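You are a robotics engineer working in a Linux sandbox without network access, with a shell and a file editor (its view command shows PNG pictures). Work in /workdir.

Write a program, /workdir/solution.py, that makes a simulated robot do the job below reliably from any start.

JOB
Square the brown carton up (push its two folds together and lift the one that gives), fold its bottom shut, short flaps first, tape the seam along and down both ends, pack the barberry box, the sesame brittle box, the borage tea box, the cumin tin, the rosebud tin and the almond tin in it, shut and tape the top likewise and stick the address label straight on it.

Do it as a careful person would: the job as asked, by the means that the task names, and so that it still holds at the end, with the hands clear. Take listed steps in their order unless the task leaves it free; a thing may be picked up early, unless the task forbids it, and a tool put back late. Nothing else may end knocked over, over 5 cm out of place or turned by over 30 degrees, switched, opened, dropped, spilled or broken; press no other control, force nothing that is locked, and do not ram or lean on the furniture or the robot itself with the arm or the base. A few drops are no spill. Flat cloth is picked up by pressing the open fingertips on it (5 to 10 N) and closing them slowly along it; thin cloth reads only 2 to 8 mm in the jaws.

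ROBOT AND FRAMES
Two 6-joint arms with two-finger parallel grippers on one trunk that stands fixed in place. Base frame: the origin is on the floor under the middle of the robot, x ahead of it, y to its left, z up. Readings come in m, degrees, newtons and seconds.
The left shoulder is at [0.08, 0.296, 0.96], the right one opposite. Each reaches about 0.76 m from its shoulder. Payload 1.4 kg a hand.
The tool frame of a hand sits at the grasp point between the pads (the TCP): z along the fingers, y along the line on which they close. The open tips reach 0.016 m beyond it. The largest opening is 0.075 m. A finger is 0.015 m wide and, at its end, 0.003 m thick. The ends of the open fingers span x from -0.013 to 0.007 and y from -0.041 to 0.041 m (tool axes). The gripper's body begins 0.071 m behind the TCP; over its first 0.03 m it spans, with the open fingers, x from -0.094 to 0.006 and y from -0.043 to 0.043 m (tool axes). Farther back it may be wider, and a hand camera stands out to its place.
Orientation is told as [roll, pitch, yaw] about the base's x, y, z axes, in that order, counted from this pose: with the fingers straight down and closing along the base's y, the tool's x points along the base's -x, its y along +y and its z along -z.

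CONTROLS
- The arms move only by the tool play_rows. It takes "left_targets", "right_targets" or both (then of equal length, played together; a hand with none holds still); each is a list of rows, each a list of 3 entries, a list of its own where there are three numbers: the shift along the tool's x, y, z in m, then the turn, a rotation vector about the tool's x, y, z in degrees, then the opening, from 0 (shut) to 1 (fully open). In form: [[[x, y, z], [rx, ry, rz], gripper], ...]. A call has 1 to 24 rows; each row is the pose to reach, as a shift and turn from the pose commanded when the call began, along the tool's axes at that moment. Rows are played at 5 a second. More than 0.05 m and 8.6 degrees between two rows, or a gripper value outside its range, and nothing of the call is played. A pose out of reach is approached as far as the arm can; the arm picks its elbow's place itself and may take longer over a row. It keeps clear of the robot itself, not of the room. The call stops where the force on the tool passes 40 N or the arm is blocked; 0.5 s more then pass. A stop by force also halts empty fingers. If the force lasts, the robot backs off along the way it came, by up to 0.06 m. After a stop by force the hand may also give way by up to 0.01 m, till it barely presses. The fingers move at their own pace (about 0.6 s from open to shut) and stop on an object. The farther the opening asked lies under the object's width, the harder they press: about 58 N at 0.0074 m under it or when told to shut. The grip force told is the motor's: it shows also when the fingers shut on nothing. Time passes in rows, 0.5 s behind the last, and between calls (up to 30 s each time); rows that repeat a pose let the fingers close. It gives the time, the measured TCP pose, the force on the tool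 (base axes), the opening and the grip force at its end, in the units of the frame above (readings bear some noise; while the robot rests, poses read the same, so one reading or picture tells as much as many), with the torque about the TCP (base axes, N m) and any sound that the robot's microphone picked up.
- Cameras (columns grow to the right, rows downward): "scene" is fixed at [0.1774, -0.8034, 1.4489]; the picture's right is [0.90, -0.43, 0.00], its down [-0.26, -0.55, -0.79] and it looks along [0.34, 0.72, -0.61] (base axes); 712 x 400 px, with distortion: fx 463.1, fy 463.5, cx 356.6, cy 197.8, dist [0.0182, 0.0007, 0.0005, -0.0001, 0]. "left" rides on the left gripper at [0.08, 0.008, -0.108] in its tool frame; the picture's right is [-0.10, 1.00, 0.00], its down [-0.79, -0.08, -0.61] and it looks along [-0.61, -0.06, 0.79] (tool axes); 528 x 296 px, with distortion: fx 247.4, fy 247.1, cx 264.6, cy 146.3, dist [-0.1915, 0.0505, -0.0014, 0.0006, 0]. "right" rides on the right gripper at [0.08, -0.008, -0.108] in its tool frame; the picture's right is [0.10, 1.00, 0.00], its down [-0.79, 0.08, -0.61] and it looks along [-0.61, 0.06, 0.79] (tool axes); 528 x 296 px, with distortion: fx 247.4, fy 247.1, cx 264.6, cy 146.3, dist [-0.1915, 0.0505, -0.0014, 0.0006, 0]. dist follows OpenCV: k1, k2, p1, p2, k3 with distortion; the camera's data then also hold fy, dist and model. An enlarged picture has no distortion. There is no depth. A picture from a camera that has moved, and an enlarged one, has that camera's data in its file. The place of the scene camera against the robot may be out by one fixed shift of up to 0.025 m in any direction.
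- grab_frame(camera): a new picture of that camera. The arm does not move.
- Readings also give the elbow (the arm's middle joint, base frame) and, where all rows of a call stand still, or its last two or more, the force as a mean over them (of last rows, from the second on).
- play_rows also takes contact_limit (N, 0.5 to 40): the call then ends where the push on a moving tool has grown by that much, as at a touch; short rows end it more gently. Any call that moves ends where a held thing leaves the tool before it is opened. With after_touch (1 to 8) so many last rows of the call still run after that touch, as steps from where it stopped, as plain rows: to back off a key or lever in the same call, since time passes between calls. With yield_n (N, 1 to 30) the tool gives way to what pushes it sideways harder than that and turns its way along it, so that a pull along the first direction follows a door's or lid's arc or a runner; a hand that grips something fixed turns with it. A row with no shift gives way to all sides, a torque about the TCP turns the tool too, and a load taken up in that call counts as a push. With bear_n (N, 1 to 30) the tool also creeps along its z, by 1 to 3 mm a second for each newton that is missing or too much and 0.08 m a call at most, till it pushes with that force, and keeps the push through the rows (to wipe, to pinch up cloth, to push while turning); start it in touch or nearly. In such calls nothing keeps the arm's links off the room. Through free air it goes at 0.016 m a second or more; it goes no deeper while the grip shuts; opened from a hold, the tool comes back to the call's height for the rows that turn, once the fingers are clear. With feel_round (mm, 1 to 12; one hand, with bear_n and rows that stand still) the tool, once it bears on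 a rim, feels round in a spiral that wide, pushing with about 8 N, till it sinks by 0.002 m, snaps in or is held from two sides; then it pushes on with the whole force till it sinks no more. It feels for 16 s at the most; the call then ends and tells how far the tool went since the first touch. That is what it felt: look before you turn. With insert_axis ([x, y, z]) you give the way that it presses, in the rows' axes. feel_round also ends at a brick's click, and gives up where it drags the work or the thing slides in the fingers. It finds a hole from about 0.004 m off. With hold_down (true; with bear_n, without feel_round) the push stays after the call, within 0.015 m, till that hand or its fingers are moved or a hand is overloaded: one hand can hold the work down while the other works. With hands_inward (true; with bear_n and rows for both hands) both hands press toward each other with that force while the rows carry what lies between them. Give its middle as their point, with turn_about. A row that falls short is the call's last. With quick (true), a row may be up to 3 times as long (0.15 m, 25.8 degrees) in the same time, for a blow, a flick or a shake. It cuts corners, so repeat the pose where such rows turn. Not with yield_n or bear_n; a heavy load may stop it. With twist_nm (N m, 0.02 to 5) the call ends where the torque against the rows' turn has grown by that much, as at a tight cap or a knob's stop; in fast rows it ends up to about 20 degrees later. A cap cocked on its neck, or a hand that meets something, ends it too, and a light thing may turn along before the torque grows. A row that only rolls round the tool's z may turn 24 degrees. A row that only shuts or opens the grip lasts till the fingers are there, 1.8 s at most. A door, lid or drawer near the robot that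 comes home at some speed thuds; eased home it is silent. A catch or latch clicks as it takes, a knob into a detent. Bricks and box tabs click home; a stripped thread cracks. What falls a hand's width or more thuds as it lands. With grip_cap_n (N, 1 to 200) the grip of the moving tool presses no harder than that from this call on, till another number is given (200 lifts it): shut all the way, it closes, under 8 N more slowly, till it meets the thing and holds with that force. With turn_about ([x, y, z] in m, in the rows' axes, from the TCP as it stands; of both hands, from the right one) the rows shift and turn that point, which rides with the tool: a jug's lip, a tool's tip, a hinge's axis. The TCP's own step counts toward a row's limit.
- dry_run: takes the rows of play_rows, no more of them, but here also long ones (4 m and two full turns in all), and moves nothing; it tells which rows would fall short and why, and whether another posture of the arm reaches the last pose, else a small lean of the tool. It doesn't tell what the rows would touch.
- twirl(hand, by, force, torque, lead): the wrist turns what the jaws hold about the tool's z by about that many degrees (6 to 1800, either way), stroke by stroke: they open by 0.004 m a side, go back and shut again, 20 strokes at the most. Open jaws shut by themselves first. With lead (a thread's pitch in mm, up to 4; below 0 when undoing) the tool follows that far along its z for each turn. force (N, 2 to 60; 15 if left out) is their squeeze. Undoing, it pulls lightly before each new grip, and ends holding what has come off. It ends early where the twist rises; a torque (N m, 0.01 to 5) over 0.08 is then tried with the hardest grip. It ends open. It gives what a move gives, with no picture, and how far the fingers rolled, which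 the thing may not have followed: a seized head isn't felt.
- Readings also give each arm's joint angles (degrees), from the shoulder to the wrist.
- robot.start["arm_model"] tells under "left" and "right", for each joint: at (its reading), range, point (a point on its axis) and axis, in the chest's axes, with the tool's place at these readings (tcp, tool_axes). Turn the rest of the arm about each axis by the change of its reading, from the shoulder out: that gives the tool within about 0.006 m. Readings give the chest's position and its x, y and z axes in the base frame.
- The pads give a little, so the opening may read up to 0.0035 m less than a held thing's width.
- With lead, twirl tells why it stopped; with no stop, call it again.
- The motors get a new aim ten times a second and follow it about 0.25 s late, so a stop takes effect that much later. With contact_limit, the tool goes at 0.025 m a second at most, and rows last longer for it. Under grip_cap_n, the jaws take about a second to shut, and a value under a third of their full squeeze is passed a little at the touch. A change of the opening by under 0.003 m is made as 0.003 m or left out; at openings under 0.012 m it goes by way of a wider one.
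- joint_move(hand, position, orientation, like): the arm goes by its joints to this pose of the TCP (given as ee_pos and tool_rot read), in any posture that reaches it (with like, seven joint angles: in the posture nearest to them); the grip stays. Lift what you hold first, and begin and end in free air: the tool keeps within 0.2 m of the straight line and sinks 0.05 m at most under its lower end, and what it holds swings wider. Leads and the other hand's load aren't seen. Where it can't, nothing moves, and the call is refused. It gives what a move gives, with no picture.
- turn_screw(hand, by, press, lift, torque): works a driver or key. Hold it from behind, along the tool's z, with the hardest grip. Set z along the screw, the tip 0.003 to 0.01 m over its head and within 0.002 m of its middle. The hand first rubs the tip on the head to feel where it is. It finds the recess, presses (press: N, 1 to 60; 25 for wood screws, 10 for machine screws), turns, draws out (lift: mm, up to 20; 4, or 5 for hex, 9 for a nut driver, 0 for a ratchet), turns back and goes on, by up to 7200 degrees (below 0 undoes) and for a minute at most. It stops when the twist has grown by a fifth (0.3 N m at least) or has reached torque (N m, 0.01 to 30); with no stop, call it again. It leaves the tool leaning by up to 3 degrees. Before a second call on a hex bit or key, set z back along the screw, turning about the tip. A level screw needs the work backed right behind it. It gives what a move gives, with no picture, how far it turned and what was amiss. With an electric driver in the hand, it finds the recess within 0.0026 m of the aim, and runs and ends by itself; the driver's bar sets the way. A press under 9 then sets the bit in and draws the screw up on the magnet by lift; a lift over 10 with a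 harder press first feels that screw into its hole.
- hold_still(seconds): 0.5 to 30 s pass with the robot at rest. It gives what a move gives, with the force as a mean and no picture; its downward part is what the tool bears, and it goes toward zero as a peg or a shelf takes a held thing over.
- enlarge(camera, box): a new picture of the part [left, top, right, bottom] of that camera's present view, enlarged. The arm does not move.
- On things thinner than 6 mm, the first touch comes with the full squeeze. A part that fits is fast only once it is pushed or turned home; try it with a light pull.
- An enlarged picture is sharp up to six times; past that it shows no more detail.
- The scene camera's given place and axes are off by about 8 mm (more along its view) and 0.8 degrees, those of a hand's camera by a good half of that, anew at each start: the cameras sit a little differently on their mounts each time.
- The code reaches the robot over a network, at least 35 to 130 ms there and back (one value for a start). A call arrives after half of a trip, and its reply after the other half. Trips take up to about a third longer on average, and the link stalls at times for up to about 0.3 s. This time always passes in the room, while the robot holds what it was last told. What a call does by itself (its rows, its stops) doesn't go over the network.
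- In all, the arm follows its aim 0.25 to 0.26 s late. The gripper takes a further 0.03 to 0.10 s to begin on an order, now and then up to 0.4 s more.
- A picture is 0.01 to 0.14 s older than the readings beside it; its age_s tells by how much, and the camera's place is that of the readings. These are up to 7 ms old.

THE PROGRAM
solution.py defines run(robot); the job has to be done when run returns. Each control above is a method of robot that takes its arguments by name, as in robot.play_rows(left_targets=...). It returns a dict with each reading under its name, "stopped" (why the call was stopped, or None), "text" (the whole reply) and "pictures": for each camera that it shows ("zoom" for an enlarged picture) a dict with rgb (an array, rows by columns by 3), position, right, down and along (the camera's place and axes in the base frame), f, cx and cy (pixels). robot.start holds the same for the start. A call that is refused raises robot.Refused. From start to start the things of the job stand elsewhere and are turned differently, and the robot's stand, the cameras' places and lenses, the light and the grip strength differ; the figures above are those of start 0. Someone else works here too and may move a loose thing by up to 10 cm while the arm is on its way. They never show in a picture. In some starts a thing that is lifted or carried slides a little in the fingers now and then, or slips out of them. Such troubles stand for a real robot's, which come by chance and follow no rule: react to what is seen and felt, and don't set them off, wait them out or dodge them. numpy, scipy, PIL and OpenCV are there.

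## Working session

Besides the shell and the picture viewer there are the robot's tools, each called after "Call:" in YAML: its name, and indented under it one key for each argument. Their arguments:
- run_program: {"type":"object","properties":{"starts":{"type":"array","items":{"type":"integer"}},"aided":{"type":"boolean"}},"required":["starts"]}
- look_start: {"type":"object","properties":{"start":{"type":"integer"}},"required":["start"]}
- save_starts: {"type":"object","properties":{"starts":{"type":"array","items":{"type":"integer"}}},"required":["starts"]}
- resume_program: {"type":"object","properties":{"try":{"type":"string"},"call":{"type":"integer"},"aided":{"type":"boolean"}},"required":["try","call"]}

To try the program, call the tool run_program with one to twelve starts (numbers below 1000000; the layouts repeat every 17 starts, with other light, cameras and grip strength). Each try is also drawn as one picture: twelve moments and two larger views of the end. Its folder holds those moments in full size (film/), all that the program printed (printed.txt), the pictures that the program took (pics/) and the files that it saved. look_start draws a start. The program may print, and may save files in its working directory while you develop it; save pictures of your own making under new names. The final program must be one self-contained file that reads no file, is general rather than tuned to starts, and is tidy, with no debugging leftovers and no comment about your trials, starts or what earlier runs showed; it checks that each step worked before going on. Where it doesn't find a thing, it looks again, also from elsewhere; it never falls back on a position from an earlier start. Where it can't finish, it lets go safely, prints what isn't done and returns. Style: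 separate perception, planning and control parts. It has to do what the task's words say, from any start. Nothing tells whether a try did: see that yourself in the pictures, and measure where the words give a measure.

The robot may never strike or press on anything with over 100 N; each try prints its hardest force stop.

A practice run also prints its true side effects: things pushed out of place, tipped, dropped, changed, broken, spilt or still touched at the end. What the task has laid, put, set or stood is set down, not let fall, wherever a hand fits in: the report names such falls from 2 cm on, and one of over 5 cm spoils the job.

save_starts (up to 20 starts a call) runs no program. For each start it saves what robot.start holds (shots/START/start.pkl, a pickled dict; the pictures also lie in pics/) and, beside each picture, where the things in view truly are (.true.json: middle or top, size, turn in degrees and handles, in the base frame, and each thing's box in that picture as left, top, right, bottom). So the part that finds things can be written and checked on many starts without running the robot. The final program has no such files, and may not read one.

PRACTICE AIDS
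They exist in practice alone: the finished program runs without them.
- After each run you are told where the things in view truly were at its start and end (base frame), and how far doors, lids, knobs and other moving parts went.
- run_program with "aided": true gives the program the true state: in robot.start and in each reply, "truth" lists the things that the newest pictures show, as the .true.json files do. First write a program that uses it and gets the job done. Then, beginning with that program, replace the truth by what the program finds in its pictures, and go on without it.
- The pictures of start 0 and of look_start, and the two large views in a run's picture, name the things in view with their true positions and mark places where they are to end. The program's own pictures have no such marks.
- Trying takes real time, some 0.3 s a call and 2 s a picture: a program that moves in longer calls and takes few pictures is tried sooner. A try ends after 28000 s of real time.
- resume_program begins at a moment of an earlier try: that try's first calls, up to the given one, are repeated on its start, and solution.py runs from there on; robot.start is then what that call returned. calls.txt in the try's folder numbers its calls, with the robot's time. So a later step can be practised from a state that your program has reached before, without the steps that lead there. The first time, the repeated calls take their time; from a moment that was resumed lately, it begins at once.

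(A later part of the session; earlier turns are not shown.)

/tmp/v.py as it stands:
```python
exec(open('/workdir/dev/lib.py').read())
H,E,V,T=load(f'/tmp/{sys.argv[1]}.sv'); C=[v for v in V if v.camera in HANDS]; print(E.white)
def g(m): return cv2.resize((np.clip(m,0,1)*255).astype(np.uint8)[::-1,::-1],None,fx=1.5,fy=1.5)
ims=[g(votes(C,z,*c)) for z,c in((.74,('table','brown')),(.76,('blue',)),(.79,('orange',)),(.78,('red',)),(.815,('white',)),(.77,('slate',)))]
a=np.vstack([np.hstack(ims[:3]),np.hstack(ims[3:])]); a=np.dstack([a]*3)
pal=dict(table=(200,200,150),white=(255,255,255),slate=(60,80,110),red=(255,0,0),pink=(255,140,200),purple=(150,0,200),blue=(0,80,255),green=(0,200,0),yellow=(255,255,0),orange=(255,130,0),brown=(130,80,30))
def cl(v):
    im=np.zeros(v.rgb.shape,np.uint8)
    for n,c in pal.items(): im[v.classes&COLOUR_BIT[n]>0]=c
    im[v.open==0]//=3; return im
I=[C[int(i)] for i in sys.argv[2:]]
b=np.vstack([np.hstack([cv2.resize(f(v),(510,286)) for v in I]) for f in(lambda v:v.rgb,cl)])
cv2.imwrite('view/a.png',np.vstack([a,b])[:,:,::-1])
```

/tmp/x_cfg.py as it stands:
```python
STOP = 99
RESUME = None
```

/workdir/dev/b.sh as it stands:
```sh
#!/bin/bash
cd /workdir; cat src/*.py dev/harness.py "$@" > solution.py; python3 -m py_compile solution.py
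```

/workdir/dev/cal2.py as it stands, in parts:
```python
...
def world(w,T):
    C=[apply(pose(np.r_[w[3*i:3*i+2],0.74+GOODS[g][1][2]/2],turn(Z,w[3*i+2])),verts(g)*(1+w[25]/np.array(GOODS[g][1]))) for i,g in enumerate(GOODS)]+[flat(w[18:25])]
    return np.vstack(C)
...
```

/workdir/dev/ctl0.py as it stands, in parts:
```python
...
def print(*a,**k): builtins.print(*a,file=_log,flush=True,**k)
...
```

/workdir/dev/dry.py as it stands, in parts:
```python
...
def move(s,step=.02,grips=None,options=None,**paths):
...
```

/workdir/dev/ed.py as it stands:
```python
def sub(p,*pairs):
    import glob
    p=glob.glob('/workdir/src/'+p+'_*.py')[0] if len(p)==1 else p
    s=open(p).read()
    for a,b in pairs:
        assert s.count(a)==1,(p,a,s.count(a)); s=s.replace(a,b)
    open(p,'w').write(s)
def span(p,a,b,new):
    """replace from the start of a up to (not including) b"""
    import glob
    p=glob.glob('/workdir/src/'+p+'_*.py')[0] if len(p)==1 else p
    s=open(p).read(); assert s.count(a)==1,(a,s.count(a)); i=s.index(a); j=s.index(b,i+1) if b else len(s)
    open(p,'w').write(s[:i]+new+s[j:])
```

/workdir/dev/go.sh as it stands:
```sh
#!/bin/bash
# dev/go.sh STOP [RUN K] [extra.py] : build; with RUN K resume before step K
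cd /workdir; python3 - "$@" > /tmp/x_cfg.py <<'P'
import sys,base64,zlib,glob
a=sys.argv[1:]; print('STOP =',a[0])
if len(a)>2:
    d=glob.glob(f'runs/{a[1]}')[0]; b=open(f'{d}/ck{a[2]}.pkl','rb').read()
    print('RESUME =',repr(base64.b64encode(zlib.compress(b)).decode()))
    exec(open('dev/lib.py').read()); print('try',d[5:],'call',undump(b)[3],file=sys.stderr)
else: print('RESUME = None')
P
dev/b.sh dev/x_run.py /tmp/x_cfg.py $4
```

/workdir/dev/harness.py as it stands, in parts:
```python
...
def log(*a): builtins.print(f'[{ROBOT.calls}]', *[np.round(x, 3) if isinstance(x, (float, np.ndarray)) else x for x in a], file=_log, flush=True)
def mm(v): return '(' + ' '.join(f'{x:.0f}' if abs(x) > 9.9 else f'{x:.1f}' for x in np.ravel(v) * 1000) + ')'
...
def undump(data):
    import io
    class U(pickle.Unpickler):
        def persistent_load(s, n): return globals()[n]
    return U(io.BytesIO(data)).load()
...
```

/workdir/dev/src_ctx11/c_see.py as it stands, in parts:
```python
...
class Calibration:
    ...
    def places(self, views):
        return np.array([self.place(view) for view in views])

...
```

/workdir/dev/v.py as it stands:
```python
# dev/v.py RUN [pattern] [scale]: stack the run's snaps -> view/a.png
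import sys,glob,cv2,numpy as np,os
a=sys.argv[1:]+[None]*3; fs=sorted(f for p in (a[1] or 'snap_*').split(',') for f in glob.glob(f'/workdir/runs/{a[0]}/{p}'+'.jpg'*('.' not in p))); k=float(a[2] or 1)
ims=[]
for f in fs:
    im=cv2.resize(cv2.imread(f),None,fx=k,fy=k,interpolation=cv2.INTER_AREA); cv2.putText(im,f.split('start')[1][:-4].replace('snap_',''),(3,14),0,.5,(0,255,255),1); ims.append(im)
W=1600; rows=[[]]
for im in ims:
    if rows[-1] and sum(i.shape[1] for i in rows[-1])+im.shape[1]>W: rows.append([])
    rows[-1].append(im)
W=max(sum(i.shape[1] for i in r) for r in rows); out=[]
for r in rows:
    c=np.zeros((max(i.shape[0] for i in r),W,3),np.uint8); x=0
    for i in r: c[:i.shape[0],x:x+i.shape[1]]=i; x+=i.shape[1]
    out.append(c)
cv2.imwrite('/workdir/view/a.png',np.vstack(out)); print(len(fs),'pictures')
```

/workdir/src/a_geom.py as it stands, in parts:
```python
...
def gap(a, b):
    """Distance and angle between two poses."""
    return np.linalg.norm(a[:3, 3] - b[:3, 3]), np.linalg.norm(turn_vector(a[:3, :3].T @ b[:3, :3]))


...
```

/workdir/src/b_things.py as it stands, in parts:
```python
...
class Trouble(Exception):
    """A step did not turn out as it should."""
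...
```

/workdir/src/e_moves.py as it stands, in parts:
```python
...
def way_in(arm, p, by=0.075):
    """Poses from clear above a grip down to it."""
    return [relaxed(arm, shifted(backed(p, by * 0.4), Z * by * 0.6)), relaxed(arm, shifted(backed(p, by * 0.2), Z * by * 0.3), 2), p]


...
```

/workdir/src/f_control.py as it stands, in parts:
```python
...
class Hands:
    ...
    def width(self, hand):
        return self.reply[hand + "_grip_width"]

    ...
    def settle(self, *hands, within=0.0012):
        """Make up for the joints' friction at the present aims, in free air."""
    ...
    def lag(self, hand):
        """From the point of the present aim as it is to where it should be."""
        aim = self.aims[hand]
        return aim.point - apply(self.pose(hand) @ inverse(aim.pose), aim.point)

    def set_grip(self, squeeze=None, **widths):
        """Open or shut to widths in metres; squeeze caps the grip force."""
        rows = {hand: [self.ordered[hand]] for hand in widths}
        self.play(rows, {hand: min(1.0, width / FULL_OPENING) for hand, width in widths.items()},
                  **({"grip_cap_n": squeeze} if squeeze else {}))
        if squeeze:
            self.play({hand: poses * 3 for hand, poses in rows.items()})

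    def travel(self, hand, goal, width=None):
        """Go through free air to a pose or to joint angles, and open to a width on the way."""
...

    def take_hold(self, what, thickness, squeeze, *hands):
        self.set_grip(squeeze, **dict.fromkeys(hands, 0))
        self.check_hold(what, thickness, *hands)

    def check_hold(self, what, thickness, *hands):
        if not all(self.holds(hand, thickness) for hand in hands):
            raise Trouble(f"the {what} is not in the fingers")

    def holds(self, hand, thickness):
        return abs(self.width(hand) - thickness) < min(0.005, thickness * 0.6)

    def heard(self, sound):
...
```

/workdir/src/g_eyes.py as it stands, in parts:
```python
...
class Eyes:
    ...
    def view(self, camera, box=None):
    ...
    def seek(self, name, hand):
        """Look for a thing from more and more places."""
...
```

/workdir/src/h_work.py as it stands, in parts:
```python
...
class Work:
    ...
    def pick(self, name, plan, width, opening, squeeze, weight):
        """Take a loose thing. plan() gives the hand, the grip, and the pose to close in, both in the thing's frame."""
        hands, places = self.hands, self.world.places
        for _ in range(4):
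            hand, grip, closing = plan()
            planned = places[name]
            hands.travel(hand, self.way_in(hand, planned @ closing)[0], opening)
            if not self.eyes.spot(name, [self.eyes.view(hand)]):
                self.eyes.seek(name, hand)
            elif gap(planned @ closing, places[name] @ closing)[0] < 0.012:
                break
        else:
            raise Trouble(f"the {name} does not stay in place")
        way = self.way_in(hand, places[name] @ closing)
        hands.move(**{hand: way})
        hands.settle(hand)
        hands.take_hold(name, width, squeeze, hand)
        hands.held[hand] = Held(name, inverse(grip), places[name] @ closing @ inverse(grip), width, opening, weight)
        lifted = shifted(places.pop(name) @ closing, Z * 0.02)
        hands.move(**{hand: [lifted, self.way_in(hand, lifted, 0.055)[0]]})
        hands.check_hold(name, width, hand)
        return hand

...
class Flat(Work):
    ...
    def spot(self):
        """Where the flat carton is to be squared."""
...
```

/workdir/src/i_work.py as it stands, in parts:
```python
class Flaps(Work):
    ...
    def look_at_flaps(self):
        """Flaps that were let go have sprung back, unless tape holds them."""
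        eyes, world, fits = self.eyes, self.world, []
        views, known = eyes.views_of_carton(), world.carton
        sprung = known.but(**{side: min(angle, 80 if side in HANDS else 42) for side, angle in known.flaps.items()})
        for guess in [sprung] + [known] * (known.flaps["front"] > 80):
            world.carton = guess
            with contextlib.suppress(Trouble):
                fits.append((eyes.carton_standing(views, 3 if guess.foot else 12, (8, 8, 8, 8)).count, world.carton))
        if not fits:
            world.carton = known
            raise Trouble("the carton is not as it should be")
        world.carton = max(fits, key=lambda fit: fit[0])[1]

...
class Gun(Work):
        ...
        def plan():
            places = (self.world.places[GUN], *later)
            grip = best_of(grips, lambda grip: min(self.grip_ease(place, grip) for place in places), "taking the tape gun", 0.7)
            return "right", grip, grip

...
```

```bash
cd /workdir && cat src/e_moves.py; sed -n 1,110p src/b_things.py
```

```text
# ======================================================================================
# Planning: the hands' poses for each piece of work
# ======================================================================================

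def leaning(camera_side, *leans):
    """Fingers down, then the hand's top tipped toward each (direction, degrees) in turn."""
    axes = tool_axes(-Z, camera_side)
    for direction, degrees in leans:
        axes = turn(cross(Z, direction), degrees) @ axes
    return axes


def between(a, b, count):
    """Even steps from a to b, without a itself."""
    return [a + (b - a) * (k + 1) / count for k in range(count)]


def way_in(arm, p, by=0.075):
    """Poses from clear above a grip down to it."""
    return [relaxed(arm, shifted(backed(p, by * 0.4), Z * by * 0.6)), relaxed(arm, shifted(backed(p, by * 0.2), Z * by * 0.3), 2), p]


# Boxes and tins

# Along and across the carton, height over the table; the hand's tilt, lean and twist; the grip's offset.
# The wrist clears the flaps only over the far row, so the carton is turned half round after the first two.
BERTHS = {
    "sesame brittle box": (-0.034, -0.032, 0.013, 18, 20, 6, -0.004),
    "almond tin": (0.058, -0.032, 0.014, 26, 18, 10, 0),
    "barberry box": (0.034, 0.032, 0.015, 19, 20, 4, 0),
    "borage tea box": (-0.058, 0.032, 0.015, 23, 19, 6, -0.008),
    "rosebud tin": (-0.004, -0.03, 0.043, 1, 14, 1, 0),
    "cumin tin": (0.005, 0.033, 0.049, 2, 16, 1, 0),
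}


def good_grip(name, spin, tilt, offset=0.0, depth=0.022):
    """A tool pose in a good's frame; a positive tilt raises the camera's side."""
    side = level(spin)
    return at_tips(side * offset + Z * (GOODS[name].half[2] - depth), leaning(side, (-side, tilt)))


def spins_of(name):
    return range(0, 360, 30 if GOODS[name].round else 180)


def width_of(name):
    return 2 * GOODS[name].half[1]


def packing_grip(name, spin):
    return good_grip(name, spin, BERTHS[name][3], BERTHS[name][6], 0.017)


def fetching_grips(name):
    """Pairs of a grip and the tool pose to close in, handiest first. A good turns to fit the jaws as they close."""
    options = []
    for spin, tilt, lean, twist in itertools.product(spins_of(name), (0, -18, 18, -35, 30, -47), (0, 16, -16, 24, -24), (0, 16, -16, 28, -28)):
        if not (GOODS[name].round and (lean or twist)):
            grip = good_grip(name, spin, tilt, 0.006 * sind(tilt))
            askew = turned_about(turned_about(grip, tips_of(grip), level(spin), lean), tips_of(grip), Z, twist)
            options.append((abs(tilt) + 2 * abs(lean) + 2 * abs(twist), grip, askew))
    return [option[1:] for option in sorted(options, key=lambda option: option[0])]


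def berth(carton, name, leaned=True):
    """A good's place in the carton: as it is let go, leaning clear of the wall, or as it then rests."""
    along, across, height, _, lean, twist, _ = BERTHS[name]
    end, row = np.sign(along), np.sign(across)
    axes = turn(Z, heading(carton.u * end) - row * end * twist) @ turn(X, -row * end * lean * leaned)
    lowest = GOODS[name].moved(pose(axes=axes)).corners()[:, 2].min()
    return pose(vec(*(carton.centre + carton.u * along + carton.v * across)[:2], TABLE + height - lowest - 0.006 * (not leaned)), axes)


def way_into_carton(arm, carton, name):
    """From above the carton's middle line down to a berth."""
    p = berth(carton, name) @ packing_grip(name, 0)
    across, lean = BERTHS[name][1], BERTHS[name][4] * np.sign(BERTHS[name][1])
    way = []
    for height, early in ((0.235, 1), (0.18, 1), (0.135, 1), (0.1, 0.45)):
        straight = turned_about(p, tips_of(p), cross(Z, carton.v), lean * early)
        way.append(relaxed(arm, shifted(straight, Z * (TABLE + height - tips_of(p)[2]) - carton.v * across * early), 3))
    return way + [shifted(p, Z * 0.008), p]


# The carton's places for each piece of work: x, y and the heading of its length.
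SHORT_SPOT, LONG_SPOT, PACKING_SPOT, LABEL_SPOT = (0.43, 0.0, 95), (0.46, 0.0, 150), (0.42, 0.08, 57), (0.455, 0.06, 213)


def packing_spot(name):
    return (*PACKING_SPOT[:2], PACKING_SPOT[2] + 180 * (list(BERTHS).index(name) < 2))


def stands_at(carton, x, y, degrees, within=0.02):
    return math.dist((x, y), carton.centre[:2]) < within and abs(wrap(degrees - heading(carton.u))) < 7


def carton_way(carton, x, y, degrees, count, shear=None):
    """The carton at even steps from where it stands to another place."""
    now = vec(*carton.centre[:2], heading(carton.u), carton.shear)
    goal = vec(x, y, now[2] + wrap(degrees - now[2]), shear or carton.shear)
    return [Carton.standing(*values, carton.flaps.values(), carton.foot) for values in [now, *between(now, goal, count)]]


# The flat carton

def fold_pushers(carton, leans=(38, 30), pitches=(0, 0), offset=0.0, angle=0.0, spare=0.0):
    """Shut hands at the two folds of a carton on its side that has opened by an angle."""
    u, front = carton.u, vec(*carton.wall("front")[0][:2], TABLE) + carton.up * offset
    angle = max(angle, carton.shear if carton.shear > 3.5 else 2)
    points = (front + u * (0.114 + spare) + Z * 0.0022,
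              front - u * (0.114 + spare + Carton.WIDTH * cosd(angle)) + Z * Carton.WIDTH * sind(angle))
    pitches = pitches[0], pitches[1] + max(0, angle - 30) * 0.2
    return {hand: at_tips(point, leaning(carton.up, (carton.up, pitch), (SIDE[hand] * u, lean)))
            for hand, point, lean, pitch in zip(HANDS, points, leans, pitches)}


def lifting_grip(carton, hand, lean, dip=28):
    """A hand round the upper bottom flap of a carton on its side."""
    away, inward = -carton.up, -SIDE[hand] * carton.u
    axes = tool_axes((away * cosd(dip) - Z * sind(dip)) * cosd(lean) + inward * sind(lean), -inward)
    return pose(carton.on_flap("back", 0, 0.042)[0] - Z * 0.012, axes)


def standing_up(carton, hand, lean):
    """The way of the lifting grip that stands the tube on its other end."""
    away, start = -carton.up, lifting_grip(carton, hand, lean)[:3, 3]
    return [pose(vec(*start[:2], TABLE + z) + away * far, lifting_grip(carton, hand, lean, dip)[:3, :3])
            for far, z, dip in ((0, 0.195, 60), (0.02, 0.245, 85), (0.06, 0.25, 92), (0.1, 0.25, 92), (0.115, 0.238, 90), (0.11, 0.233, 90))]


# Flaps

SPAN = 0.042


def flap_pinch(carton, side, end, along=0.008, pitch=32):
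    """Fingers round an upright flap, the hand's top and camera toward one end of that flap."""
    toward = end * (carton.w if side in HANDS else carton.u)
    return pose(carton.on_flap(side, 0, 0.066)[0] + toward * along, leaning(toward, (toward, pitch)))


def on_outer_face(carton, side, angle, reach, along, axes, width, force=0.0):
    """The aim of a hand whose outer fingertip pushes on a flap's outer face."""
    point, normal = carton.on_flap(side, angle, reach)
    point = point + along + normal * Carton.CARD / 2
    outer = axes[:, 1] * np.sign(axes[:, 1] @ carton.wall(side)[1])
    return Aim(at_tips(point - outer * max(width / 2, 0.002), axes), -normal * force, point)


def short_fold(carton, hand, angle, width, force):
    lean, pitch = np.interp(angle, (0, 12, 30, 70, 130), (0, -5, 8, 14, 8)), np.interp(angle, (20, 80), (32, 21))
    axes = leaning(-carton.v, (-carton.v, pitch), (SIDE[hand] * carton.u, lean))
    return on_outer_face(carton, hand, angle, 0.053, 0, axes, width, force)


def long_pinch(carton, side, angle=0, clear=0.0):
    """The left hand round the left end of a long flap, or some way clear of it."""
    axes = leaning(carton.u, (carton.u, 68), (carton.wall(side)[1], -angle))
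    return at_tips(carton.on_flap(side, angle, 0.055 + clear * 0.9)[0] + carton.u * (0.088 + clear * 0.4), axes)


def long_pushers(carton, angle, force=0.0):
    """The left hand on the back flap, its free finger raised, and the right hand a little ahead on the front flap."""
    left, right = leaning(carton.u, (carton.u, 35), (carton.v, 25)), leaning(carton.u, (carton.u, -22), (-carton.v, 40))
    return {"left": on_outer_face(carton, "back", angle, 0.056, carton.u * 0.085, left, SPAN, force),
            "right": on_outer_face(carton, "front", min(90, angle + 5), 0.058, carton.u * 0.04, right, 0, force)}


def long_span(carton):
    """The left hand with a fingertip on each of the shut long flaps."""
    return at_tips(carton.lid() + carton.u * 0.085, leaning(carton.u, (carton.u, 35)))


def short_span(carton):
    """The right hand, wide open, pressing both short flaps down."""
    return at_tips(carton.lid() - carton.v * 0.022 - Z * 0.017, leaning(-carton.v, (-carton.v, 25)))


def lid_anchor(carton):
    """The shut left hand on the back flap, out of the gun's way."""
    return at_tips(carton.lid() + carton.v * 0.055 + Z * 0.002, tool_axes(-Z - level(heading(carton.u) - 50), carton.u))


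def carrying_pinches():
    """Ways for one hand to lead the open carton by a flap: hand, flap, end and pitch."""
    return [(hand, side, end, pitch) for pitch in (15, 30, 0) for side in Carton.SIDES[::-1] for hand in HANDS for end in (1, -1)]


# The shut carton

def wall_pushers(point, across, pitch, half, spare=0.0):
    """Shut hands on two opposite walls; across is the heading from the right hand to the left one."""
    u, near = level(across), level(across + 90)
    return {hand: at_tips(point + SIDE[hand] * u * (half + spare), leaning(near, (near, pitch), (SIDE[hand] * u, 35))) for hand in HANDS}


def quarter_turn(start, across, end, lever, pitches):
    """Rows of (point, heading, pitch) for the hands to tip the carton away. lever: from its far lower edge, back and up."""
    rows, apex = [], math.degrees(math.atan2(*lever))
    for share in np.linspace(0, 1, 9):
        tipped = min((pitches[0] - pitches[1]) * share, apex)
        point = start + (vec(0.37, end[1], 0) - start) * share
        point[2] = TABLE + lever[0] * sind(tipped) + lever[1] * cosd(tipped) + 0.014 * (share > 0)
        rows.append((point, across + (90 - across) * min(1, share * 1.5), pitches[0] + (pitches[1] - pitches[0]) * share))
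    return rows + [(point, 90, pitches[1]) for point in between(rows[-1][0], vec(*end, TABLE + lever[0]), 4)]


# The tape gun

ROLLER = 0.012
SEAM_END = Carton.LENGTH / 2 + Carton.CARD + ROLLER
TAB = 0.045
CARRYING_GRIPS = [pose((along, 0.034, -0.002), leaning(-X, (-X, tilt))) for along, tilt in ((-0.215, 0), (-0.21, 10), (-0.219, -8))]
TAPING_GRIP = pose((-0.185, 0.034, -0.002), leaning(X, (-X, 20)))


def gun_at(carton, along, height, lean):
    """The gun head down, its roller's middle along the seam and over the lid, its handle leaning ahead."""
    x, y = -Z * cosd(lean) - carton.u * sind(lean), Z * sind(lean) - carton.u * cosd(lean)
    return pose(carton.lid() + carton.u * along + Z * height, np.column_stack([x, y, cross(x, y)]))


def tape_track():
    """The stretches of the tape, each as rows of (along, height, lean, push along, push down)."""
    end, low = SEAM_END, -TAB
    up = [(-end, z, 0, 5.5, 0) for z in (low, *between(low, -0.008, 4))]
    over = [(-end, 0.002, 0, 3, 0), (-end + 0.003, 0.012, 0, 1, 0), (-end + 0.013, 0.017, 0, 0, 0), (-end + 0.024, 0.015, 0, 0, 1)]
    first = [(along, ROLLER, 0, 0, 9) for along in (-end + 0.026, *between(-end + 0.026, 0, 6))]
    second = [(along, ROLLER, min(54, along * 600), 0, 8) for along in between(0, end - 0.026, 7)]
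    round_ = [(end - 0.016, 0.014, 54, 0, 1), (end - 0.002, 0.014, 54, 0, 0), (end + 0.005, -0.002, 54, 0, 0),
              (end + 0.005, -0.017, 54, 0, 0), (end, -0.019, 54, -2, 0)]
    down = [(end, z, 52, -5.5, 0) for z in (-0.02, *between(-0.02, low - 0.003, 3))]
    return up, over, first, second, round_, down


def cutting(lean):
    """The row in which the gun, tipped back, brings its blade to the end wall."""
    return SEAM_END - ROLLER + max(ROLLER, 0.0256 * cosd(lean) - 0.012 * sind(lean)), -TAB - 0.003, lean, -5.5, 0


# The label

def label_grip(dip):
    """A tool pose in the label's frame, round its free end."""
    return at_tips(vec(-0.037, 0, 0), tool_axes(X * cosd(dip) - Z * sind(dip), Y))


def label_lowered(place, height, dip=25):
    """The grip as the hanging label is lowered to its place, far end first."""
    slack = 0.094 - math.sqrt(0.094 ** 2 - min(height, 0.055) ** 2)
    return shifted(place @ label_grip(dip), Z * (height + 0.003) + place[:3, 0] * slack)


def label_press(place, along, across=0.0):
    left = place[:3, 1]
    return at_tips(apply(place, (along, across, 0.001)), leaning(left, (left, 35)))


# ======================================================================================
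# The things of the job, as boxes and drums
# ======================================================================================

TABLE, TABLE_WIDTH, TABLE_DEPTH = 0.74, 1.295, 0.6


class Trouble(Exception):
    """A step did not turn out as it should."""


class Solid:
    """A box or an upright drum, with the colour that its outline is known by."""

    def __init__(self, place, half, colour=None, round_=False):
        self.place, self.half, self.colour, self.round = place, np.asarray(half, float), colour, round_

    def moved(self, p):
        return Solid(p @ self.place, self.half, self.colour, self.round)

    def corners(self, shrink=0.0):
        return apply(self.place, (UNIT_DRUM if self.round else UNIT_BLOCK) * (self.half - shrink))

    def hides(self, eye, points):
        """Whether the box round this solid lies between an eye and each point."""
        into = inverse(self.place)
        start = apply(into, eye)
        crossings = (np.array([-self.half, self.half]) - start)[:, None] / (apply(into, points) - start + 1e-12)
        enter, leave = crossings.min(0).max(1), crossings.max(0).min(1)
        return (enter < leave + 0.02) & (enter < 0.99)


UNIT_BLOCK, UNIT_DRUM = block(-np.ones(3), np.ones(3)), drum(0, 0, 1, -1, 1)


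def slab(low, high, colour=None):
    return Solid(pose(np.add(low, high) / 2), np.subtract(high, low) / 2, colour)


GOODS = {
    "barberry box": Solid(pose(), (0.042, 0.025, 0.018), "red"),
    "sesame brittle box": Solid(pose(), (0.045, 0.024, 0.015), "yellow"),
    "borage tea box": Solid(pose(), (0.036, 0.023, 0.02), "purple"),
    "cumin tin": Solid(pose(), (0.025, 0.025, 0.019), "green", True),
    "rosebud tin": Solid(pose(), (0.026, 0.026, 0.02), "pink", True),
    "almond tin": Solid(pose(), (0.027, 0.027, 0.02), "blue", True),
}

# The gun's frame: from its roller's middle, x away from the handle, y toward the roll.
GUN, LABEL = "tape gun", "address label"
GUN_HEIGHT, GUN_WEIGHT, GUN_MIDDLE = 0.03, 4.4, vec(-0.125, 0.045, 0)
ROLL = vec(-0.1064, 0.061, 0)
LABEL_HEIGHT = 0.075
FEEDER = slab((-0.033, -0.06, -LABEL_HEIGHT), (0.086, 0.06, -0.003))
SHAPES = {name: [solid] for name, solid in GOODS.items()}
SHAPES[GUN] = [
    Solid(pose(ROLL + Z * 0.0235), (0.0376, 0.0376, 0.0025), "red", True),
    slab((-0.2975, 0.023, -0.018), (-0.1655, 0.045, 0.016), "red"),
    Solid(pose(ROLL - Z * 0.004), (0.0545, 0.0545, 0.025), None, True),
    slab((-0.03, -0.012, -0.03), (0.012, 0.028, 0.026)),
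    slab((-0.17, -0.005, -0.03), (-0.03, 0.05, -0.024)),
]
GUN_IN_HAND = SHAPES[GUN][:2] + [Solid(SHAPES[GUN][2].place, SHAPES[GUN][2].half, "orange", True)]
SHAPES[LABEL] = [slab((-0.057, -0.038, -0.0005), (0.057, 0.038, 0.0005), "white"), FEEDER]


def solids_of(name, place):
    return [solid.moved(place) for solid in SHAPES[name]]


def middle_of(name, place):
    return apply(place, GUN_MIDDLE) if name == GUN else place[:3, 3]


class Carton:
    """A tube of four walls. Its frame: x to the back wall, y to the left wall, z to the end being worked on."""

    SIDES = ("left", "right", "front", "back")
    LENGTH, WIDTH, CARD, FLAP = 0.22, 0.15, 0.004, 0.076

    def __init__(self, place, shear=90.0, flaps=(0, 0, 0, 0), foot=0.0):
        self.place, self.shear, self.foot = place, shear, foot
        self.flaps = dict(zip(self.SIDES, flaps))
        self.v, self.u, self.up, self.centre = place[:3].T
        self.w = -self.u * cosd(shear) + self.v * sind(shear)

    @classmethod
    def standing(cls, x, y, degrees, shear=90.0, flaps=(0, 0, 0, 0), foot=0.0):
        """On its lower flaps (foot 0) or on its shut end (foot 90), its length headed by degrees."""
        return cls(lying(x, y, degrees - 90, TABLE + (0.0525 if foot else 0.1265)), shear, flaps, foot)

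    @classmethod
    def on_side(cls, x, y, degrees, shear):
        """Lying on the front wall, whose middle is at x, y, with the bottom flaps toward the robot."""
        u = level(degrees)
        centre = vec(x, y, TABLE + cls.CARD) + (Z * sind(shear) - u * cosd(shear)) * cls.WIDTH / 2
        return cls(pose(centre, np.column_stack([Z, u, cross(Z, u)])), shear)

    def opened(self, shear):
        return self.on_side(*self.wall("front")[0][:2], heading(self.u), shear)

    def but(self, place=None, shear=None, **flaps):
        flaps = {**self.flaps, **flaps}
        return Carton(self.place if place is None else place, shear or self.shear, [flaps[s] for s in self.SIDES], self.foot)

    def wall(self, side):
        """A wall's middle, its outward normal, its half width and its half height."""
        sign = 1 if side in ("left", "back") else -1
```

```bash
cd /workdir && sed -n 72,99p runs/085_start0/moves.txt | cut -c1-150; ls runs/085_start0 | head -60 | tr '\n' ' '; sed -n 110,215p src/b_things.py
```

```text
112 195 pick L6 z0.777 w74.9 g0 
113 196 pick L1 z0.775 w74.9 g0 
114 198 pick L1 z0.773 w53.4 g14 
115 199 pick L3 z0.773 w53.4 g14 
116 201 pick L5 z0.841 w53.4 g14 
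117 205 travel L18 z0.844 w53.4 g14 
118 206 put L4 z0.784 w53.4 g14 
119 207 put L1 z0.780 w53.4 g14 
120 208 put L1 z0.779 w53.4 g14 
121 209 put L1 z0.778 w53.4 g14 
122 210 put L2 z0.773 w53.4 g14 
123 211 put L1 z0.773 w75.0 g0 
124 213 put L5 z0.841 w75.0 g0 
125 219 travel L24 z0.854 w75.0 g0 
126 221 travel L4 z0.852 w75.0 g0 
128 222 pick L5 z0.795 w74.9 g0 
129 224 pick L1 z0.794 w74.9 g0 
130 224 pick L1 z0.793 w74.9 g0 
131 225 pick L1 z0.792 w74.9 g0 
132 230 pick L1 z0.757 w0.0 g42 
133 232 pick L3 z0.757 w0.0 g41 
137 233 let_go L2 z0.755 w0.0 g41 R2 z0.838 w59.8 g0 
138 235 withdraw L7 z0.786 w0.0 g41 
139 241 travel R24 z1.041 w59.8 g0 
140 246 travel L24 z1.022 w0.0 g42 
141 248 travel L5 z1.041 w0.0 g42 
142 254 travel L23 z0.853 w73.9 g0 
144 256 travel L4 z0.854 w73.9 g0 
calls.txt ck1.pkl ck2.pkl fail.pkl film film.png fit_0077_tape.pkl fit_0079_tape.pkl fit_0094_bora.pkl fit_0111_almo.pkl fit_0127_rose.pkl fit_0143_rose.pkl fit_0145_rose.pkl fit_0147_rose.pkl fit_0149_rose.pkl fit_0164_rose.pkl fit_0166_rose.pkl fit_0168_rose.pkl fit_0170_rose.pkl fit_0172_rose.pkl fit_0174_rose.pkl fit_0182_rose.pkl fit_0184_rose.pkl fit_0186_rose.pkl fit_0188_rose.pkl fit_0190_rose.pkl fit_0192_rose.pkl log.txt moves.txt ov_0077_tape.jpg ov_0079_tape.jpg ov_0094_bora.jpg ov_0111_almo.jpg ov_0127_rose.jpg ov_0143_rose.jpg ov_0145_rose.jpg ov_0147_rose.jpg ov_0149_rose.jpg ov_0164_rose.jpg ov_0166_rose.jpg ov_0168_rose.jpg ov_0170_rose.jpg ov_0172_rose.jpg ov_0174_rose.jpg ov_0182_rose.jpg ov_0184_rose.jpg ov_0186_rose.jpg ov_0188_rose.jpg ov_0190_rose.jpg ov_0192_rose.jpg pics printed.txt snap_0136_fail.jpg snap_0157_fail.jpg snap_0177_fail.jpg snap_0195_fail.jpg solution.py trouble136.pkl trouble157.pkl trouble177.pkl         sign = 1 if side in ("left", "back")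 else -1
        if side in HANDS:
            outward, middle, sizes = sign * cross(self.up, self.w), sign * self.u * self.LENGTH / 2, (self.WIDTH / 2, 0.047)
        else:
            outward, middle, sizes = sign * self.v, sign * self.w * self.WIDTH / 2, (self.LENGTH / 2, 0.0505)
        return (self.centre + middle + outward * self.CARD / 2, outward, *sizes)

    def on_flap(self, side, angle, reach):
        """A point in the middle of an upper flap folded by angle, and that flap's outward normal."""
        middle, outward, _, height = self.wall(side)
        along = self.up * cosd(angle) - outward * sind(angle)
        return middle + self.up * height + along * reach, outward * cosd(angle) + self.up * sind(angle)

    def lid(self):
        """The middle of the upper end's surface when it is shut."""
        return self.centre + self.up * 0.0525

    def solids(self):
        def plate(middle, along, normal, width, length):
            return Solid(pose(middle, np.column_stack([cross(along, normal), along, normal])), (width, length, self.CARD / 2), "brown")

        result = []
        for side in self.SIDES:
            middle, outward, width, height = self.wall(side)
            result.append(plate(middle, self.up, outward, width + 0.001, height))
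            for up, angle in ((self.up, self.flaps[side]), (-self.up, self.foot)):
                along = up * cosd(angle) - outward * sind(angle)
                normal = outward * cosd(angle) + up * sind(angle)
                result.append(plate(middle + up * height + along * self.FLAP / 2, along, normal, width - 0.003, self.FLAP / 2))
        return result


class World:
    """What is known of the table and the things on it."""

    def __init__(self):
        self.places, self.gun_home = {}, None
        self.carton = None
        self.outline = None
        self.fixed = [slab((0.15, -1, 0), (1.2, 1, TABLE + 0.08)), slab((0.62, -0.4, 0), (1.2, 0.5, 1.08))]

    def solids(self, *without):
        loose = [s for name, place in self.places.items() if name not in without for s in solids_of(name, place)]
        return self.fixed + loose + (self.carton.solids() if self.carton and "carton" not in without else [])

    def room_on_table(self, points):
        return depth_inside(self.outline, np.atleast_2d(points)[:, :2]).min()


def hand_parts(width):
    """The corners of a hand's convex parts in the tool frame, for an opening in metres."""
    profile = [(-8, 2, 16), (6, 2, 16), (-40, 16, -24), (-62, 22, -39), (-95, 23, -50), (6, 23, -45), (-95, 23, -62), (6, 23, -62)]
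    fingers = [np.array([(x, side * (width * 500 + y * outer), z) for x, y, z in profile for outer in (0, 1)]) / 1000
               for side in (-1, 1)]
    return fingers + [block((-0.095, -0.043, -0.085), (0.008, 0.043, -0.06))]


def box_skin(low, high, step):
    axes = [np.linspace(a, b, max(2, round((b - a) / step) + 1)) for a, b in zip(low, high)]
    points = np.stack(np.meshgrid(*axes), -1).reshape(-1, 3)
    points = points[np.any((points == low) | (points == high), axis=1)]
    return np.column_stack([points, np.zeros(len(points))])


@functools.lru_cache(None)
def hand_balls(millimetres):
    """A hand as rows of (x, y, z, radius) in the tool frame, for an opening."""
    rows = []
    for z in np.linspace(16, -60, 11):
        rear, thick = np.interp(-z, [-16, 24, 39, 50], [-8, -40, -62, -95]), min(23, 2 + 21 * (16 - z) / 61)
        rows += [(x, side * (millimetres / 2 + t), z, 0) for x in np.linspace(rear, 6, max(2, int((6 - rear) / 14) + 1))
                 for side in (-1, 1) for t in (0, thick)]
    motor = [(-44, 0, z, 28) for z in (-100, -120, -140)]
    camera = [(x, 0, -120, 6) for x in range(-10, 80, 12)] + [(92, 0, -115, 18)]
    return np.vstack([rows, box_skin((-95, -41, -85), (6, 41, -62), 16), motor, camera]) / 1000


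WRIST_BALLS = np.array([(-76, 0, 7, 31), (-75, 0, -58, 24), (0, 0, 0, 30), (0, 20, -74, 33), (0, -20, -74, 33)]) / 1000
LINK_BALLS = 16


def put(p, balls):
    return np.column_stack([apply(p, balls[:, :3]), balls[:, 3]])


def balls_of(solids):
    rows = []
    for solid in solids:
        if solid.round:
            skin = np.column_stack([np.vstack([UNIT_DRUM, UNIT_DRUM[::2] * (1, 1, 0)]) * solid.half, np.zeros(72)])
        else:
            skin = box_skin(-solid.half, solid.half, 0.018)
        rows.append(put(solid.place, skin))
    return np.vstack(rows)


def arm_balls(arm, q, width, carried=None):
    """A whole arm as balls; the last LINK_BALLS rows are its upper arm and forearm."""
    points, tool = arm_frames(arm.hand, q)
    link, side = unit(points[3] - points[2]), level(q[0] + 90)
    hand = hand_balls(round(width * 200) * 5)
    shares = np.linspace(0, 0.92, LINK_BALLS // 2)[:, None]
    links = [np.column_stack([points[k] + (points[k + 1] - points[k]) * shares, shares * 0 + radius])
             for k, radius in enumerate((0.042, 0.033))]
    return put(arm.stand, np.vstack([put(tool, hand if carried is None else np.vstack([carried, hand])),
                                     put(pose(points[3], np.column_stack([cross(side, link), side, link])), WRIST_BALLS), *links]))
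```

```bash
cd /workdir && cat src/d_plan.py
```

```text
# ======================================================================================
# Planning: clearance, routes through free air, places to look from
# ======================================================================================

BODY = [slab((-0.2, -0.45, 0), (0.172, 0.45, 0.89))] + [
    Solid(pose(base), (0.07, 0.07, 0.07), round_=True) for base in ARM_BASE.values()]
JOINT_REACH = np.radians(vec(0.55, 0.55, 0.42, 0.26, 0.2, 0.14))  # metres of movement per degree, at the most
CAMERA_IN_TOOL = vec(0.08, 0, -0.108)


class Obstacles:
    def __init__(self, solids):
        into = np.array([inverse(s.place) for s in solids])
        self.turns, self.shifts = into[:, :3, :3].transpose(0, 2, 1), into[:, None, :3, 3]
        self.halves, self.round = np.array([s.half for s in solids])[:, None], np.array([s.round for s in solids])

    def distance(self, balls):
        local = np.abs(balls[:, :3] @ self.turns + self.shifts)
        local[self.round, :, 0] = np.hypot(local[self.round, :, 0], local[self.round, :, 1])
        local[self.round, :, 1] = 0
        beyond = local - self.halves
        return np.min(np.sqrt(np.sum(np.maximum(beyond, 0) ** 2, axis=2)) + np.minimum(beyond.max(2), 0) - balls[:, 3])


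BODY_OBSTACLES = Obstacles(BODY)


def balls_apart(a, b):
    return np.min(distance.cdist(a[:, :3], b[:, :3]) - a[:, 3:] - b[:, 3])


class Space:
    """The room that one arm has among the things, the robot's body and the other arm."""

    def __init__(self, arm, width, solids, other, carried=None):
        self.arm, self.width, self.other, self.carried = arm, width, other, carried
        self.obstacles = Obstacles(solids)

    def clearance(self, q):
        balls = arm_balls(self.arm, q, self.width, self.carried)
        wrist_out = (balls[-LINK_BALLS - 3, :3] - ARM_BASE[self.arm.hand]) @ level(q[0])
        least = min(self.obstacles.distance(balls), BODY_OBSTACLES.distance(balls[:-LINK_BALLS]), wrist_out - 0.04)
        return least if self.other is None else min(least, balls_apart(balls, self.other) - 0.005)

    def ease(self, poses, enough=0.02):
        """How comfortably the tool takes these poses: 1 is ample, under 0 is not at all."""
        joints = [self.arm.joints(p) for p in poses]
        least = min(1.0, min(margin - 1 for _, margin in joints) / 10)
        return least if least < 0 else min(least, min(self.clearance(q) for q, _ in joints) / enough)

    def route(self, start, goal, wanted=0.025):
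        """Joint angles to pass through, or None."""
        ends = [(q, min(wanted, self.clearance(q)) - 0.003) for q in (start, goal)]

        def span(a, b):
            return np.abs(a - b) @ JOINT_REACH

        def advance(a, b):
            """The farthest free point from a toward b."""
            length, gone, reached = span(a, b), 0.0, a
            while True:
                q = a + (b - a) * min(1.0, gone / max(length, 1e-9))
                spare = self.clearance(q) - min(wanted, *[least + 0.12 * span(q, end) for end, least in ends])
                if spare < 0:
                    return reached
                if gone >= length:
                    return b
                reached, gone = q, gone + spare + 0.008

        if advance(start, goal) is goal:
            return [goal]
        random = np.random.default_rng(0)
        low, high = JOINT_LOW + self.arm.offsets + 4, JOINT_HIGH + self.arm.offsets - 4
        trees = [[(start, None)], [(goal, None)]]
        for attempt in range(1500):
            ours, theirs = trees[attempt % 2], trees[1 - attempt % 2]
            around = ours[random.integers(len(ours))][0]
            target = np.clip(around + random.normal(size=6) * vec(20, 20, 20, 25, 25, 25) * random.uniform(0.2, 1.5), low, high)
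            if target[2] < 25:
                continue
            near = min(ours, key=lambda node: span(node[0], target))
            q = advance(near[0], target)
            if span(q, near[0]) < 0.015:
                continue
            ours.append((q, near))
            near = min(theirs, key=lambda node: span(node[0], q))
            if advance(near[0], q) is q:
                path = branch(ours[-1])[::-1] + branch(near)
                return shortened(path[::-1] if attempt % 2 else path, advance)[1:]
        return None


def branch(node):
    return [] if node is None else [node[0]] + branch(node[1])


def shortened(path, advance):
    result, k = [path[0]], 0
    while k < len(path) - 1:
        k = next((j for j in range(len(path) - 1, k + 1, -1) if advance(path[k], path[j]) is path[j]), k + 1)
        result.append(path[k])
    return result


class Aim:
    """A true tool pose, and a force to exert there (at the fingertips, unless a point is given)."""

    def __init__(self, p, force=(0, 0, 0), point=None):
        self.pose, self.force, self.point = p, np.asarray(force, float), tips_of(p) if point is None else point


def ease_of(arms, ways, solids, width, enough=0.02, carried=None):
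    """Space.ease for the poses of one hand, or of both in step."""
    least = min(Space(arms[hand], width, solids, None, carried).ease(poses, enough) for hand, poses in ways.items())
    if least > 0 and len(ways) == 2:
        balls = [[arm_balls(arms[hand], arms[hand].joints(p)[0], width) for p in ways[hand]] for hand in HANDS]
        least = min(least, min(map(balls_apart, *balls)) / 0.02)
    return least


def best_of(options, score, what, enough=1.0):
    """The first option that scores enough, or else the best one, which has to score over 0."""
    top, choice = 0, None
    for option in options:
        value = score(option)
        if value > top:
            top, choice = value, option
        if top >= enough:
            break
    if choice is None:
        raise Trouble(f"there is no room for {what}")
    return choice


def relaxed(arm, p, wanted=5):
    """The pose, pitched forward about its TCP as far as the wrist needs."""
    side = level(arm.joints(p)[0][0] + 90)
    for degrees in range(0, 60, 3):
        pitched = turned_about(p, p[:3, 3], side, -degrees)
        if arm.joints(pitched)[1] >= wanted:
            return pitched
    return p


def backed(p, by):
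    return shifted(p, -p[:3, 2] * by)


def at_tips(point, axes):
    """The tool pose with the fingertips at a point."""
    return pose(point - axes[:, 2] * 0.016, axes)


def tips_of(p):
    return p[:3, 3] + p[:3, 2] * 0.016


def camera_on(target, sight, range_, roll):
    """The tool pose whose camera sees a target along a line of sight, just past the fingers."""
    axes = tool_axes(sight, level(heading(sight) + 90) * sind(roll) - Z * cosd(roll) - level(heading(sight)) * cosd(roll)) @ turn(Y, 19)
    return pose(target - unit(sight) * range_ - axes @ CAMERA_IN_TOOL, axes)


def viewpoint(space, target, range_, bearing, dip):
    """A free pose to look at a target from, as near as can be to the given bearing and dip."""
    options = []
    for db, dd, dr, roll in itertools.product(range(-60, 61, 15), range(-30, 31, 10), (0, -0.05, 0.05), range(-90, 91, 45)):
        if 10 <= dip + dd < 90:
            cost = abs(db) / 30 * cosd(dip) + abs(db) / 200 + abs(dd) / 20 + abs(dr) * 12 + abs(roll) / 200
            options.append((cost, level(bearing + db) * cosd(dip + dd) - Z * sind(dip + dd), range_ + dr, roll))
    for _, sight, far, roll in sorted(options, key=lambda option: option[0]):
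        p = camera_on(target, sight, far, roll)
        if space.ease([p], 0.05) > 0.5:
            return p
    raise Trouble("there is no place to look from")
```

```bash
cd /workdir && cat > /tmp/a.py <<'P'
exec(open('dev/lib.py').read())
for f in ('0094_bora','0111_almo','0127_rose','0143_rose'):
    vs,W,cal,white,T,extra = undump(open(f'runs/085_start0/fit_{f}.pkl','rb').read())
    print(f, {k:(np.round(v['centre'],3).tolist(), v.get('tilt')) for k,v in T.items() if 'rose' in k}, np.round(W.places['rosebud tin'][:3,3],3), None if extra[1] is None else np.round(extra[1][:3,3],3))
P
python3 /tmp/a.py; sed -n 124,136p runs/085_start0/calls.txt | cut -c1-220; cat runs/085_start0/printed.txt | tail -5; python3 dev/v.py '085_start0' 'ov_01[124]*' 1.0
```

```text
0094_bora {'rosebud tin': ([0.495, 0.242, 0.76], 0)} [0.494 0.237 0.76 ] [0.673 0.053 0.76 ]
0111_almo {'rosebud tin': ([0.495, 0.242, 0.76], 0)} [0.494 0.237 0.76 ] [0.61  0.228 0.76 ]
0127_rose {'rosebud tin': ([0.495, 0.242, 0.76], 0)} [0.494 0.237 0.76 ] [0.494 0.237 0.76 ]
0143_rose {'rosebud tin': ([0.549, 0.233, 0.766], 90)} [0.55  0.225 0.76 ] [0.494 0.237 0.76 ]
124 212.6 s play_rows
125 219.2 s play_rows
126 220.7 s play_rows
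127 220.7 s grab_frame
128 222.5 s play_rows
129 223.5 s play_rows
130 224.4 s play_rows
131 225.2 s play_rows
132 230.4 s play_rows
133 231.6 s play_rows
134 231.7 s enlarge
135 231.8 s grab_frame
136 232.0 s grab_frame
  return GRID[smooth > 0.97 * smooth.max()].mean(0), smooth.max()
numpy/_core/_methods.py:136: RuntimeWarning: invalid value encountered in divide
  ret = um.true_divide(
Trying to make room: the rosebud tin is not to be seen.
Trying to make room: the rosebud tin is not to be seen.
6 pictures
```

View /workdir/runs/085_start0/ov_0127_rose.jpg

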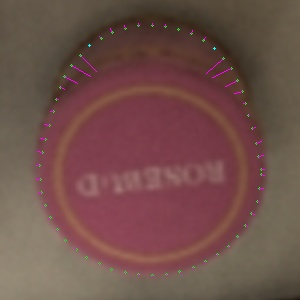

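```bash
cd /workdir && grep -n "def find_thing" -B22 -A32 src/c_see.py; cat dev/ed.py
```

```text
289-
290-
291-def guess_good(name, views, area):
292-    solid = GOODS[name]
293-    shares = votes(views, TABLE + solid.half[2], solid.colour) * area
294-    middle, strength = peak(shares, 0.045)
295-    if strength < 0.15:
296-        return []
297-    return [lying(*middle, degrees, TABLE + solid.half[2]) for degrees in ((0,) if solid.round else (0, 45, 90, 135))]
298-
299-
300-def guess_label(views, area):
301-    white = votes(views, TABLE + LABEL_HEIGHT, "white")
302-    dark = ndimage.uniform_filter(votes(views, TABLE + 0.02, "dark"), 21)
303-    middle, strength = peak((white - ndimage.uniform_filter(white, 41)) * np.minimum(dark, 0.3) / 0.3 * area, 0.07)
304-    cells = patch((white > 0.5) & cells_near(middle, 0.1))
305-    if cells is None or strength < 0.1:
306-        return []
307-    middle, degrees = rectangle(cells)
308-    return [lying(*middle, wrap(degrees, 180), TABLE + LABEL_HEIGHT)]
309-
310-
311:def find_thing(name, views, area, others, share):
312-    """The place of a loose thing of which at least that share of the outline is seen, or None."""
313-    guesses = guess_gun(views, area) if name == GUN else guess_label(views, area) if name == LABEL else guess_good(name, views, area)
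314-    fits = [fit_thing(name, guess, nearest_views(views, middle_of(name, guess)), others=others) for guess in guesses]
315-    place, fit = max(fits, key=lambda pair: pair[1].count, default=(None, None))
316-    return place if fit and fit.good(share) else None
317-
318-
319-def fit_on_side(x, y, degrees, shear, views, spread=(0.02, 0.02, 8, 0.5), others=()):
320-    return Fit(lambda values: Carton.on_side(*values).solids(), (x, y, degrees, shear), spread, views, others=others)
321-
322-
323-def find_flat_carton(views, area):
324-    cells = patch((votes(views, TABLE + 0.008, "brown") > 0.5) & area)
325-    if cells is None:
326-        return None
327-    middle, degrees = rectangle(cells)
328-    degrees = 90 + wrap(degrees - 90, 180)
329-    front = middle + level(degrees)[:2] * Carton.WIDTH / 2
330-    fit = fit_on_side(*front, degrees, 2, nearest_views(views, np.r_[middle, TABLE]))
331-    return Carton.on_side(*fit.values) if fit.good(0.3) else None
332-
333-
334-# ======================================================================================
335-# Perception: calibration of arms and cameras from features that several views share
336-# ======================================================================================
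337-
338-SCENE_SPREAD = vec(0.015, 0.015, 0.02, 0.8, 0.8, 0.8)
339-
340-
341-def features(view):
342-    detector = cv2.SIFT_create(900, 3, 0.015, 10, 1.4, True)
343-    points, descriptors = detector.detectAndCompute(cv2.cvtColor(view.rgb, cv2.COLOR_RGB2GRAY), view.open)
def sub(p,*pairs):
    import glob
    p=glob.glob('/workdir/src/'+p+'_*.py')[0] if len(p)==1 else p
    s=open(p).read()
    for a,b in pairs:
        assert s.count(a)==1,(p,a,s.count(a)); s=s.replace(a,b)
    open(p,'w').write(s)
def span(p,a,b,new):
    """replace from the start of a up to (not including) b"""
    import glob
    p=glob.glob('/workdir/src/'+p+'_*.py')[0] if len(p)==1 else p
    s=open(p).read(); assert s.count(a)==1,(a,s.count(a)); i=s.index(a); j=s.index(b,i+1) if b else len(s)
    open(p,'w').write(s[:i]+new+s[j:])
```

```bash
cd /workdir && python3 - <<'P'
exec(open('dev/ed.py').read())
sub('i',('[known] * (known.flaps["front"] > 80)','[known] * bool(known.flaps["front"] > 80)'))
sub('c',('smooth > 0.97 * smooth.max()','smooth >= 0.97 * smooth.max()'))
span('h','        hands, places = self.hands, self.world.places\n        for _ in range(4):','        hands.take_hold(name','''        hands, eyes, places = self.hands, self.eyes, self.world.places

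        def stays(planned):
            if not eyes.spot(name, [eyes.view(hand)]):
                return False
            return gap(planned @ closing, places[name] @ closing)[0] < 0.012

        for _ in range(5):
            hand, grip, closing = plan()
            hands.travel(hand, self.way_in(hand, places[name] @ closing)[0], opening)
            if stays(places[name]):
                way = self.way_in(hand, places[name] @ closing)
                hands.move(**{hand: way})
                log('down', mm(hands.lag(hand)))  #D
                if hands.lag(hand)[2] > -0.009 and stays(places[name]):
                    break
                hands.move(**{hand: way[::-1]})
            eyes.seek(name, hand)
        else:
            raise Trouble(f"the {name} does not stay in place")
        hands.settle(hand)
''')
span('f','    def take_hold(','    def check_hold','''    def take_hold(self, what, thickness, squeeze, *hands):
        """Shut the fingers on a thing; they open again if it is not between them."""
        openings = {hand: self.width(hand) for hand in hands}
        self.set_grip(squeeze, **dict.fromkeys(hands, 0))
        try:
            self.check_hold(what, thickness, *hands)
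        except Trouble:
            self.set_grip(**openings)
            raise

''')
sub('f',('return abs(self.width(hand) - thickness) < min(0.005, thickness * 0.6)','return 0.45 * thickness < self.width(hand) < thickness + min(0.016, 0.6 * thickness)'))
P
dev/go.sh 6 085_start2 4
```

```text
try 085_start2 call 205
```

Call:
resume_program:
  try: "085_start2"
  call: 205
  aided: true

```text
start 2: the program ran to its end; ended at 789 s after 219 calls; force stops 0; side effects: none; picture: runs/086_start2/film.png
truly, at the start (base frame, m): brown carton middle [0.473, 0.071, 0.742], turned -88.0 degrees; barberry box middle [0.369, 0.34, 0.758], turned 169.0 degrees; brown carton inside top [0.428, 0.07, 0.818], turned -88.0 degrees; sesame brittle box middle [0.437, 0.236, 0.755], turned -179.0 degrees; borage tea box middle [0.654, 0.427, 0.76], turned -49.0 degrees; cumin tin middle [0.5, 0.365, 0.759], turned -20.0 degrees; rosebud tin middle [0.396, 0.436, 0.76], turned 31.0 degrees; almond tin middle [0.639, 0.215, 0.76], turned -8.0 degrees; address label middle [0.517, -0.475, 0.815], turned -52.0 degrees; brown carton back bottom flap middle [0.389, -0.082, 0.751], turned to 0.0 degrees (shut 90.0, open 0.0); brown carton front bottom flap middle [0.384, 0.068, 0.742], turned to 0.0 degrees (shut 90.0, open 0.0); brown carton left bottom flap middle [0.386, 0.104, 0.748], turned to 0.0 degrees (shut 90.0, open 0.0); brown carton back wall middle [0.478, -0.078, 0.751], turned to 178.0 degrees (shut 90.0, open 0.0); brown carton left wall middle [0.471, 0.107, 0.748], turned to 2.0 degrees (shut 90.0, open 0.0); red tape gun middle [0.456, -0.258, 0.769], turned 8.0 degrees; brown carton back top flap middle [0.567, -0.075, 0.751],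 turned to 0.0 degrees (shut 90.0, open 0.0)
truly, at the end (base frame, m): brown carton middle [0.421, -0.076, 0.792], turned 178.0 degrees; barberry box middle [0.369, 0.34, 0.758], turned 169.0 degrees; sesame brittle box middle [0.346, 0.572, 0.755], turned -45.0 degrees; borage tea box middle [0.654, 0.427, 0.76], turned -49.0 degrees; cumin tin middle [0.5, 0.365, 0.759], turned -20.0 degrees; rosebud tin middle [0.396, 0.436, 0.76], turned 31.0 degrees; almond tin middle [0.639, 0.215, 0.76], turned -8.0 degrees; address label middle [0.517, -0.475, 0.815], turned -52.0 degrees; red tape gun middle [0.353, -0.417, 0.769], turned 57.0 degrees
truly, parts that move: brown carton back bottom flap turns from 90 (shut) to 0 (open) degrees: 0 at the start, -8.2 to 90.3 on the way, 90.3 at the end; brown carton front bottom flap turns from 90 (shut) to 0 (open) degrees: 0 at the start, -0.6 to 90.3 on the way, 90.2 at the end; brown carton left bottom flap turns from 90 (shut) to 0 (open) degrees: 0 at the start, -0.5 to 147.4 on the way, 89.9 at the end; brown carton back wall turns from 90 (shut) to 0 (open) degrees: 178 at the start, 67.2 to 178 on the way, 92.6 at the end; brown carton left wall turns from 90 (shut) to 0 (open) degrees: 2 at the start, 2 to 112.8 on the way, 87.4 at the end; brown carton back top flap turns from 90 (shut) to 0 (open) degrees: 0 at the start, 0 to 2.3 on the way, 1.5 at the end; brown carton left top flap turns from 90 (shut) to 0 (open) degrees: 0 at the start, -1.4 to 0 on the way, -1.3 at the end; brown carton front top flap turns from 90 (shut) to 0 (open) degrees: 0 at the start, 0 to 4 on the way, 1.5 at the end
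```

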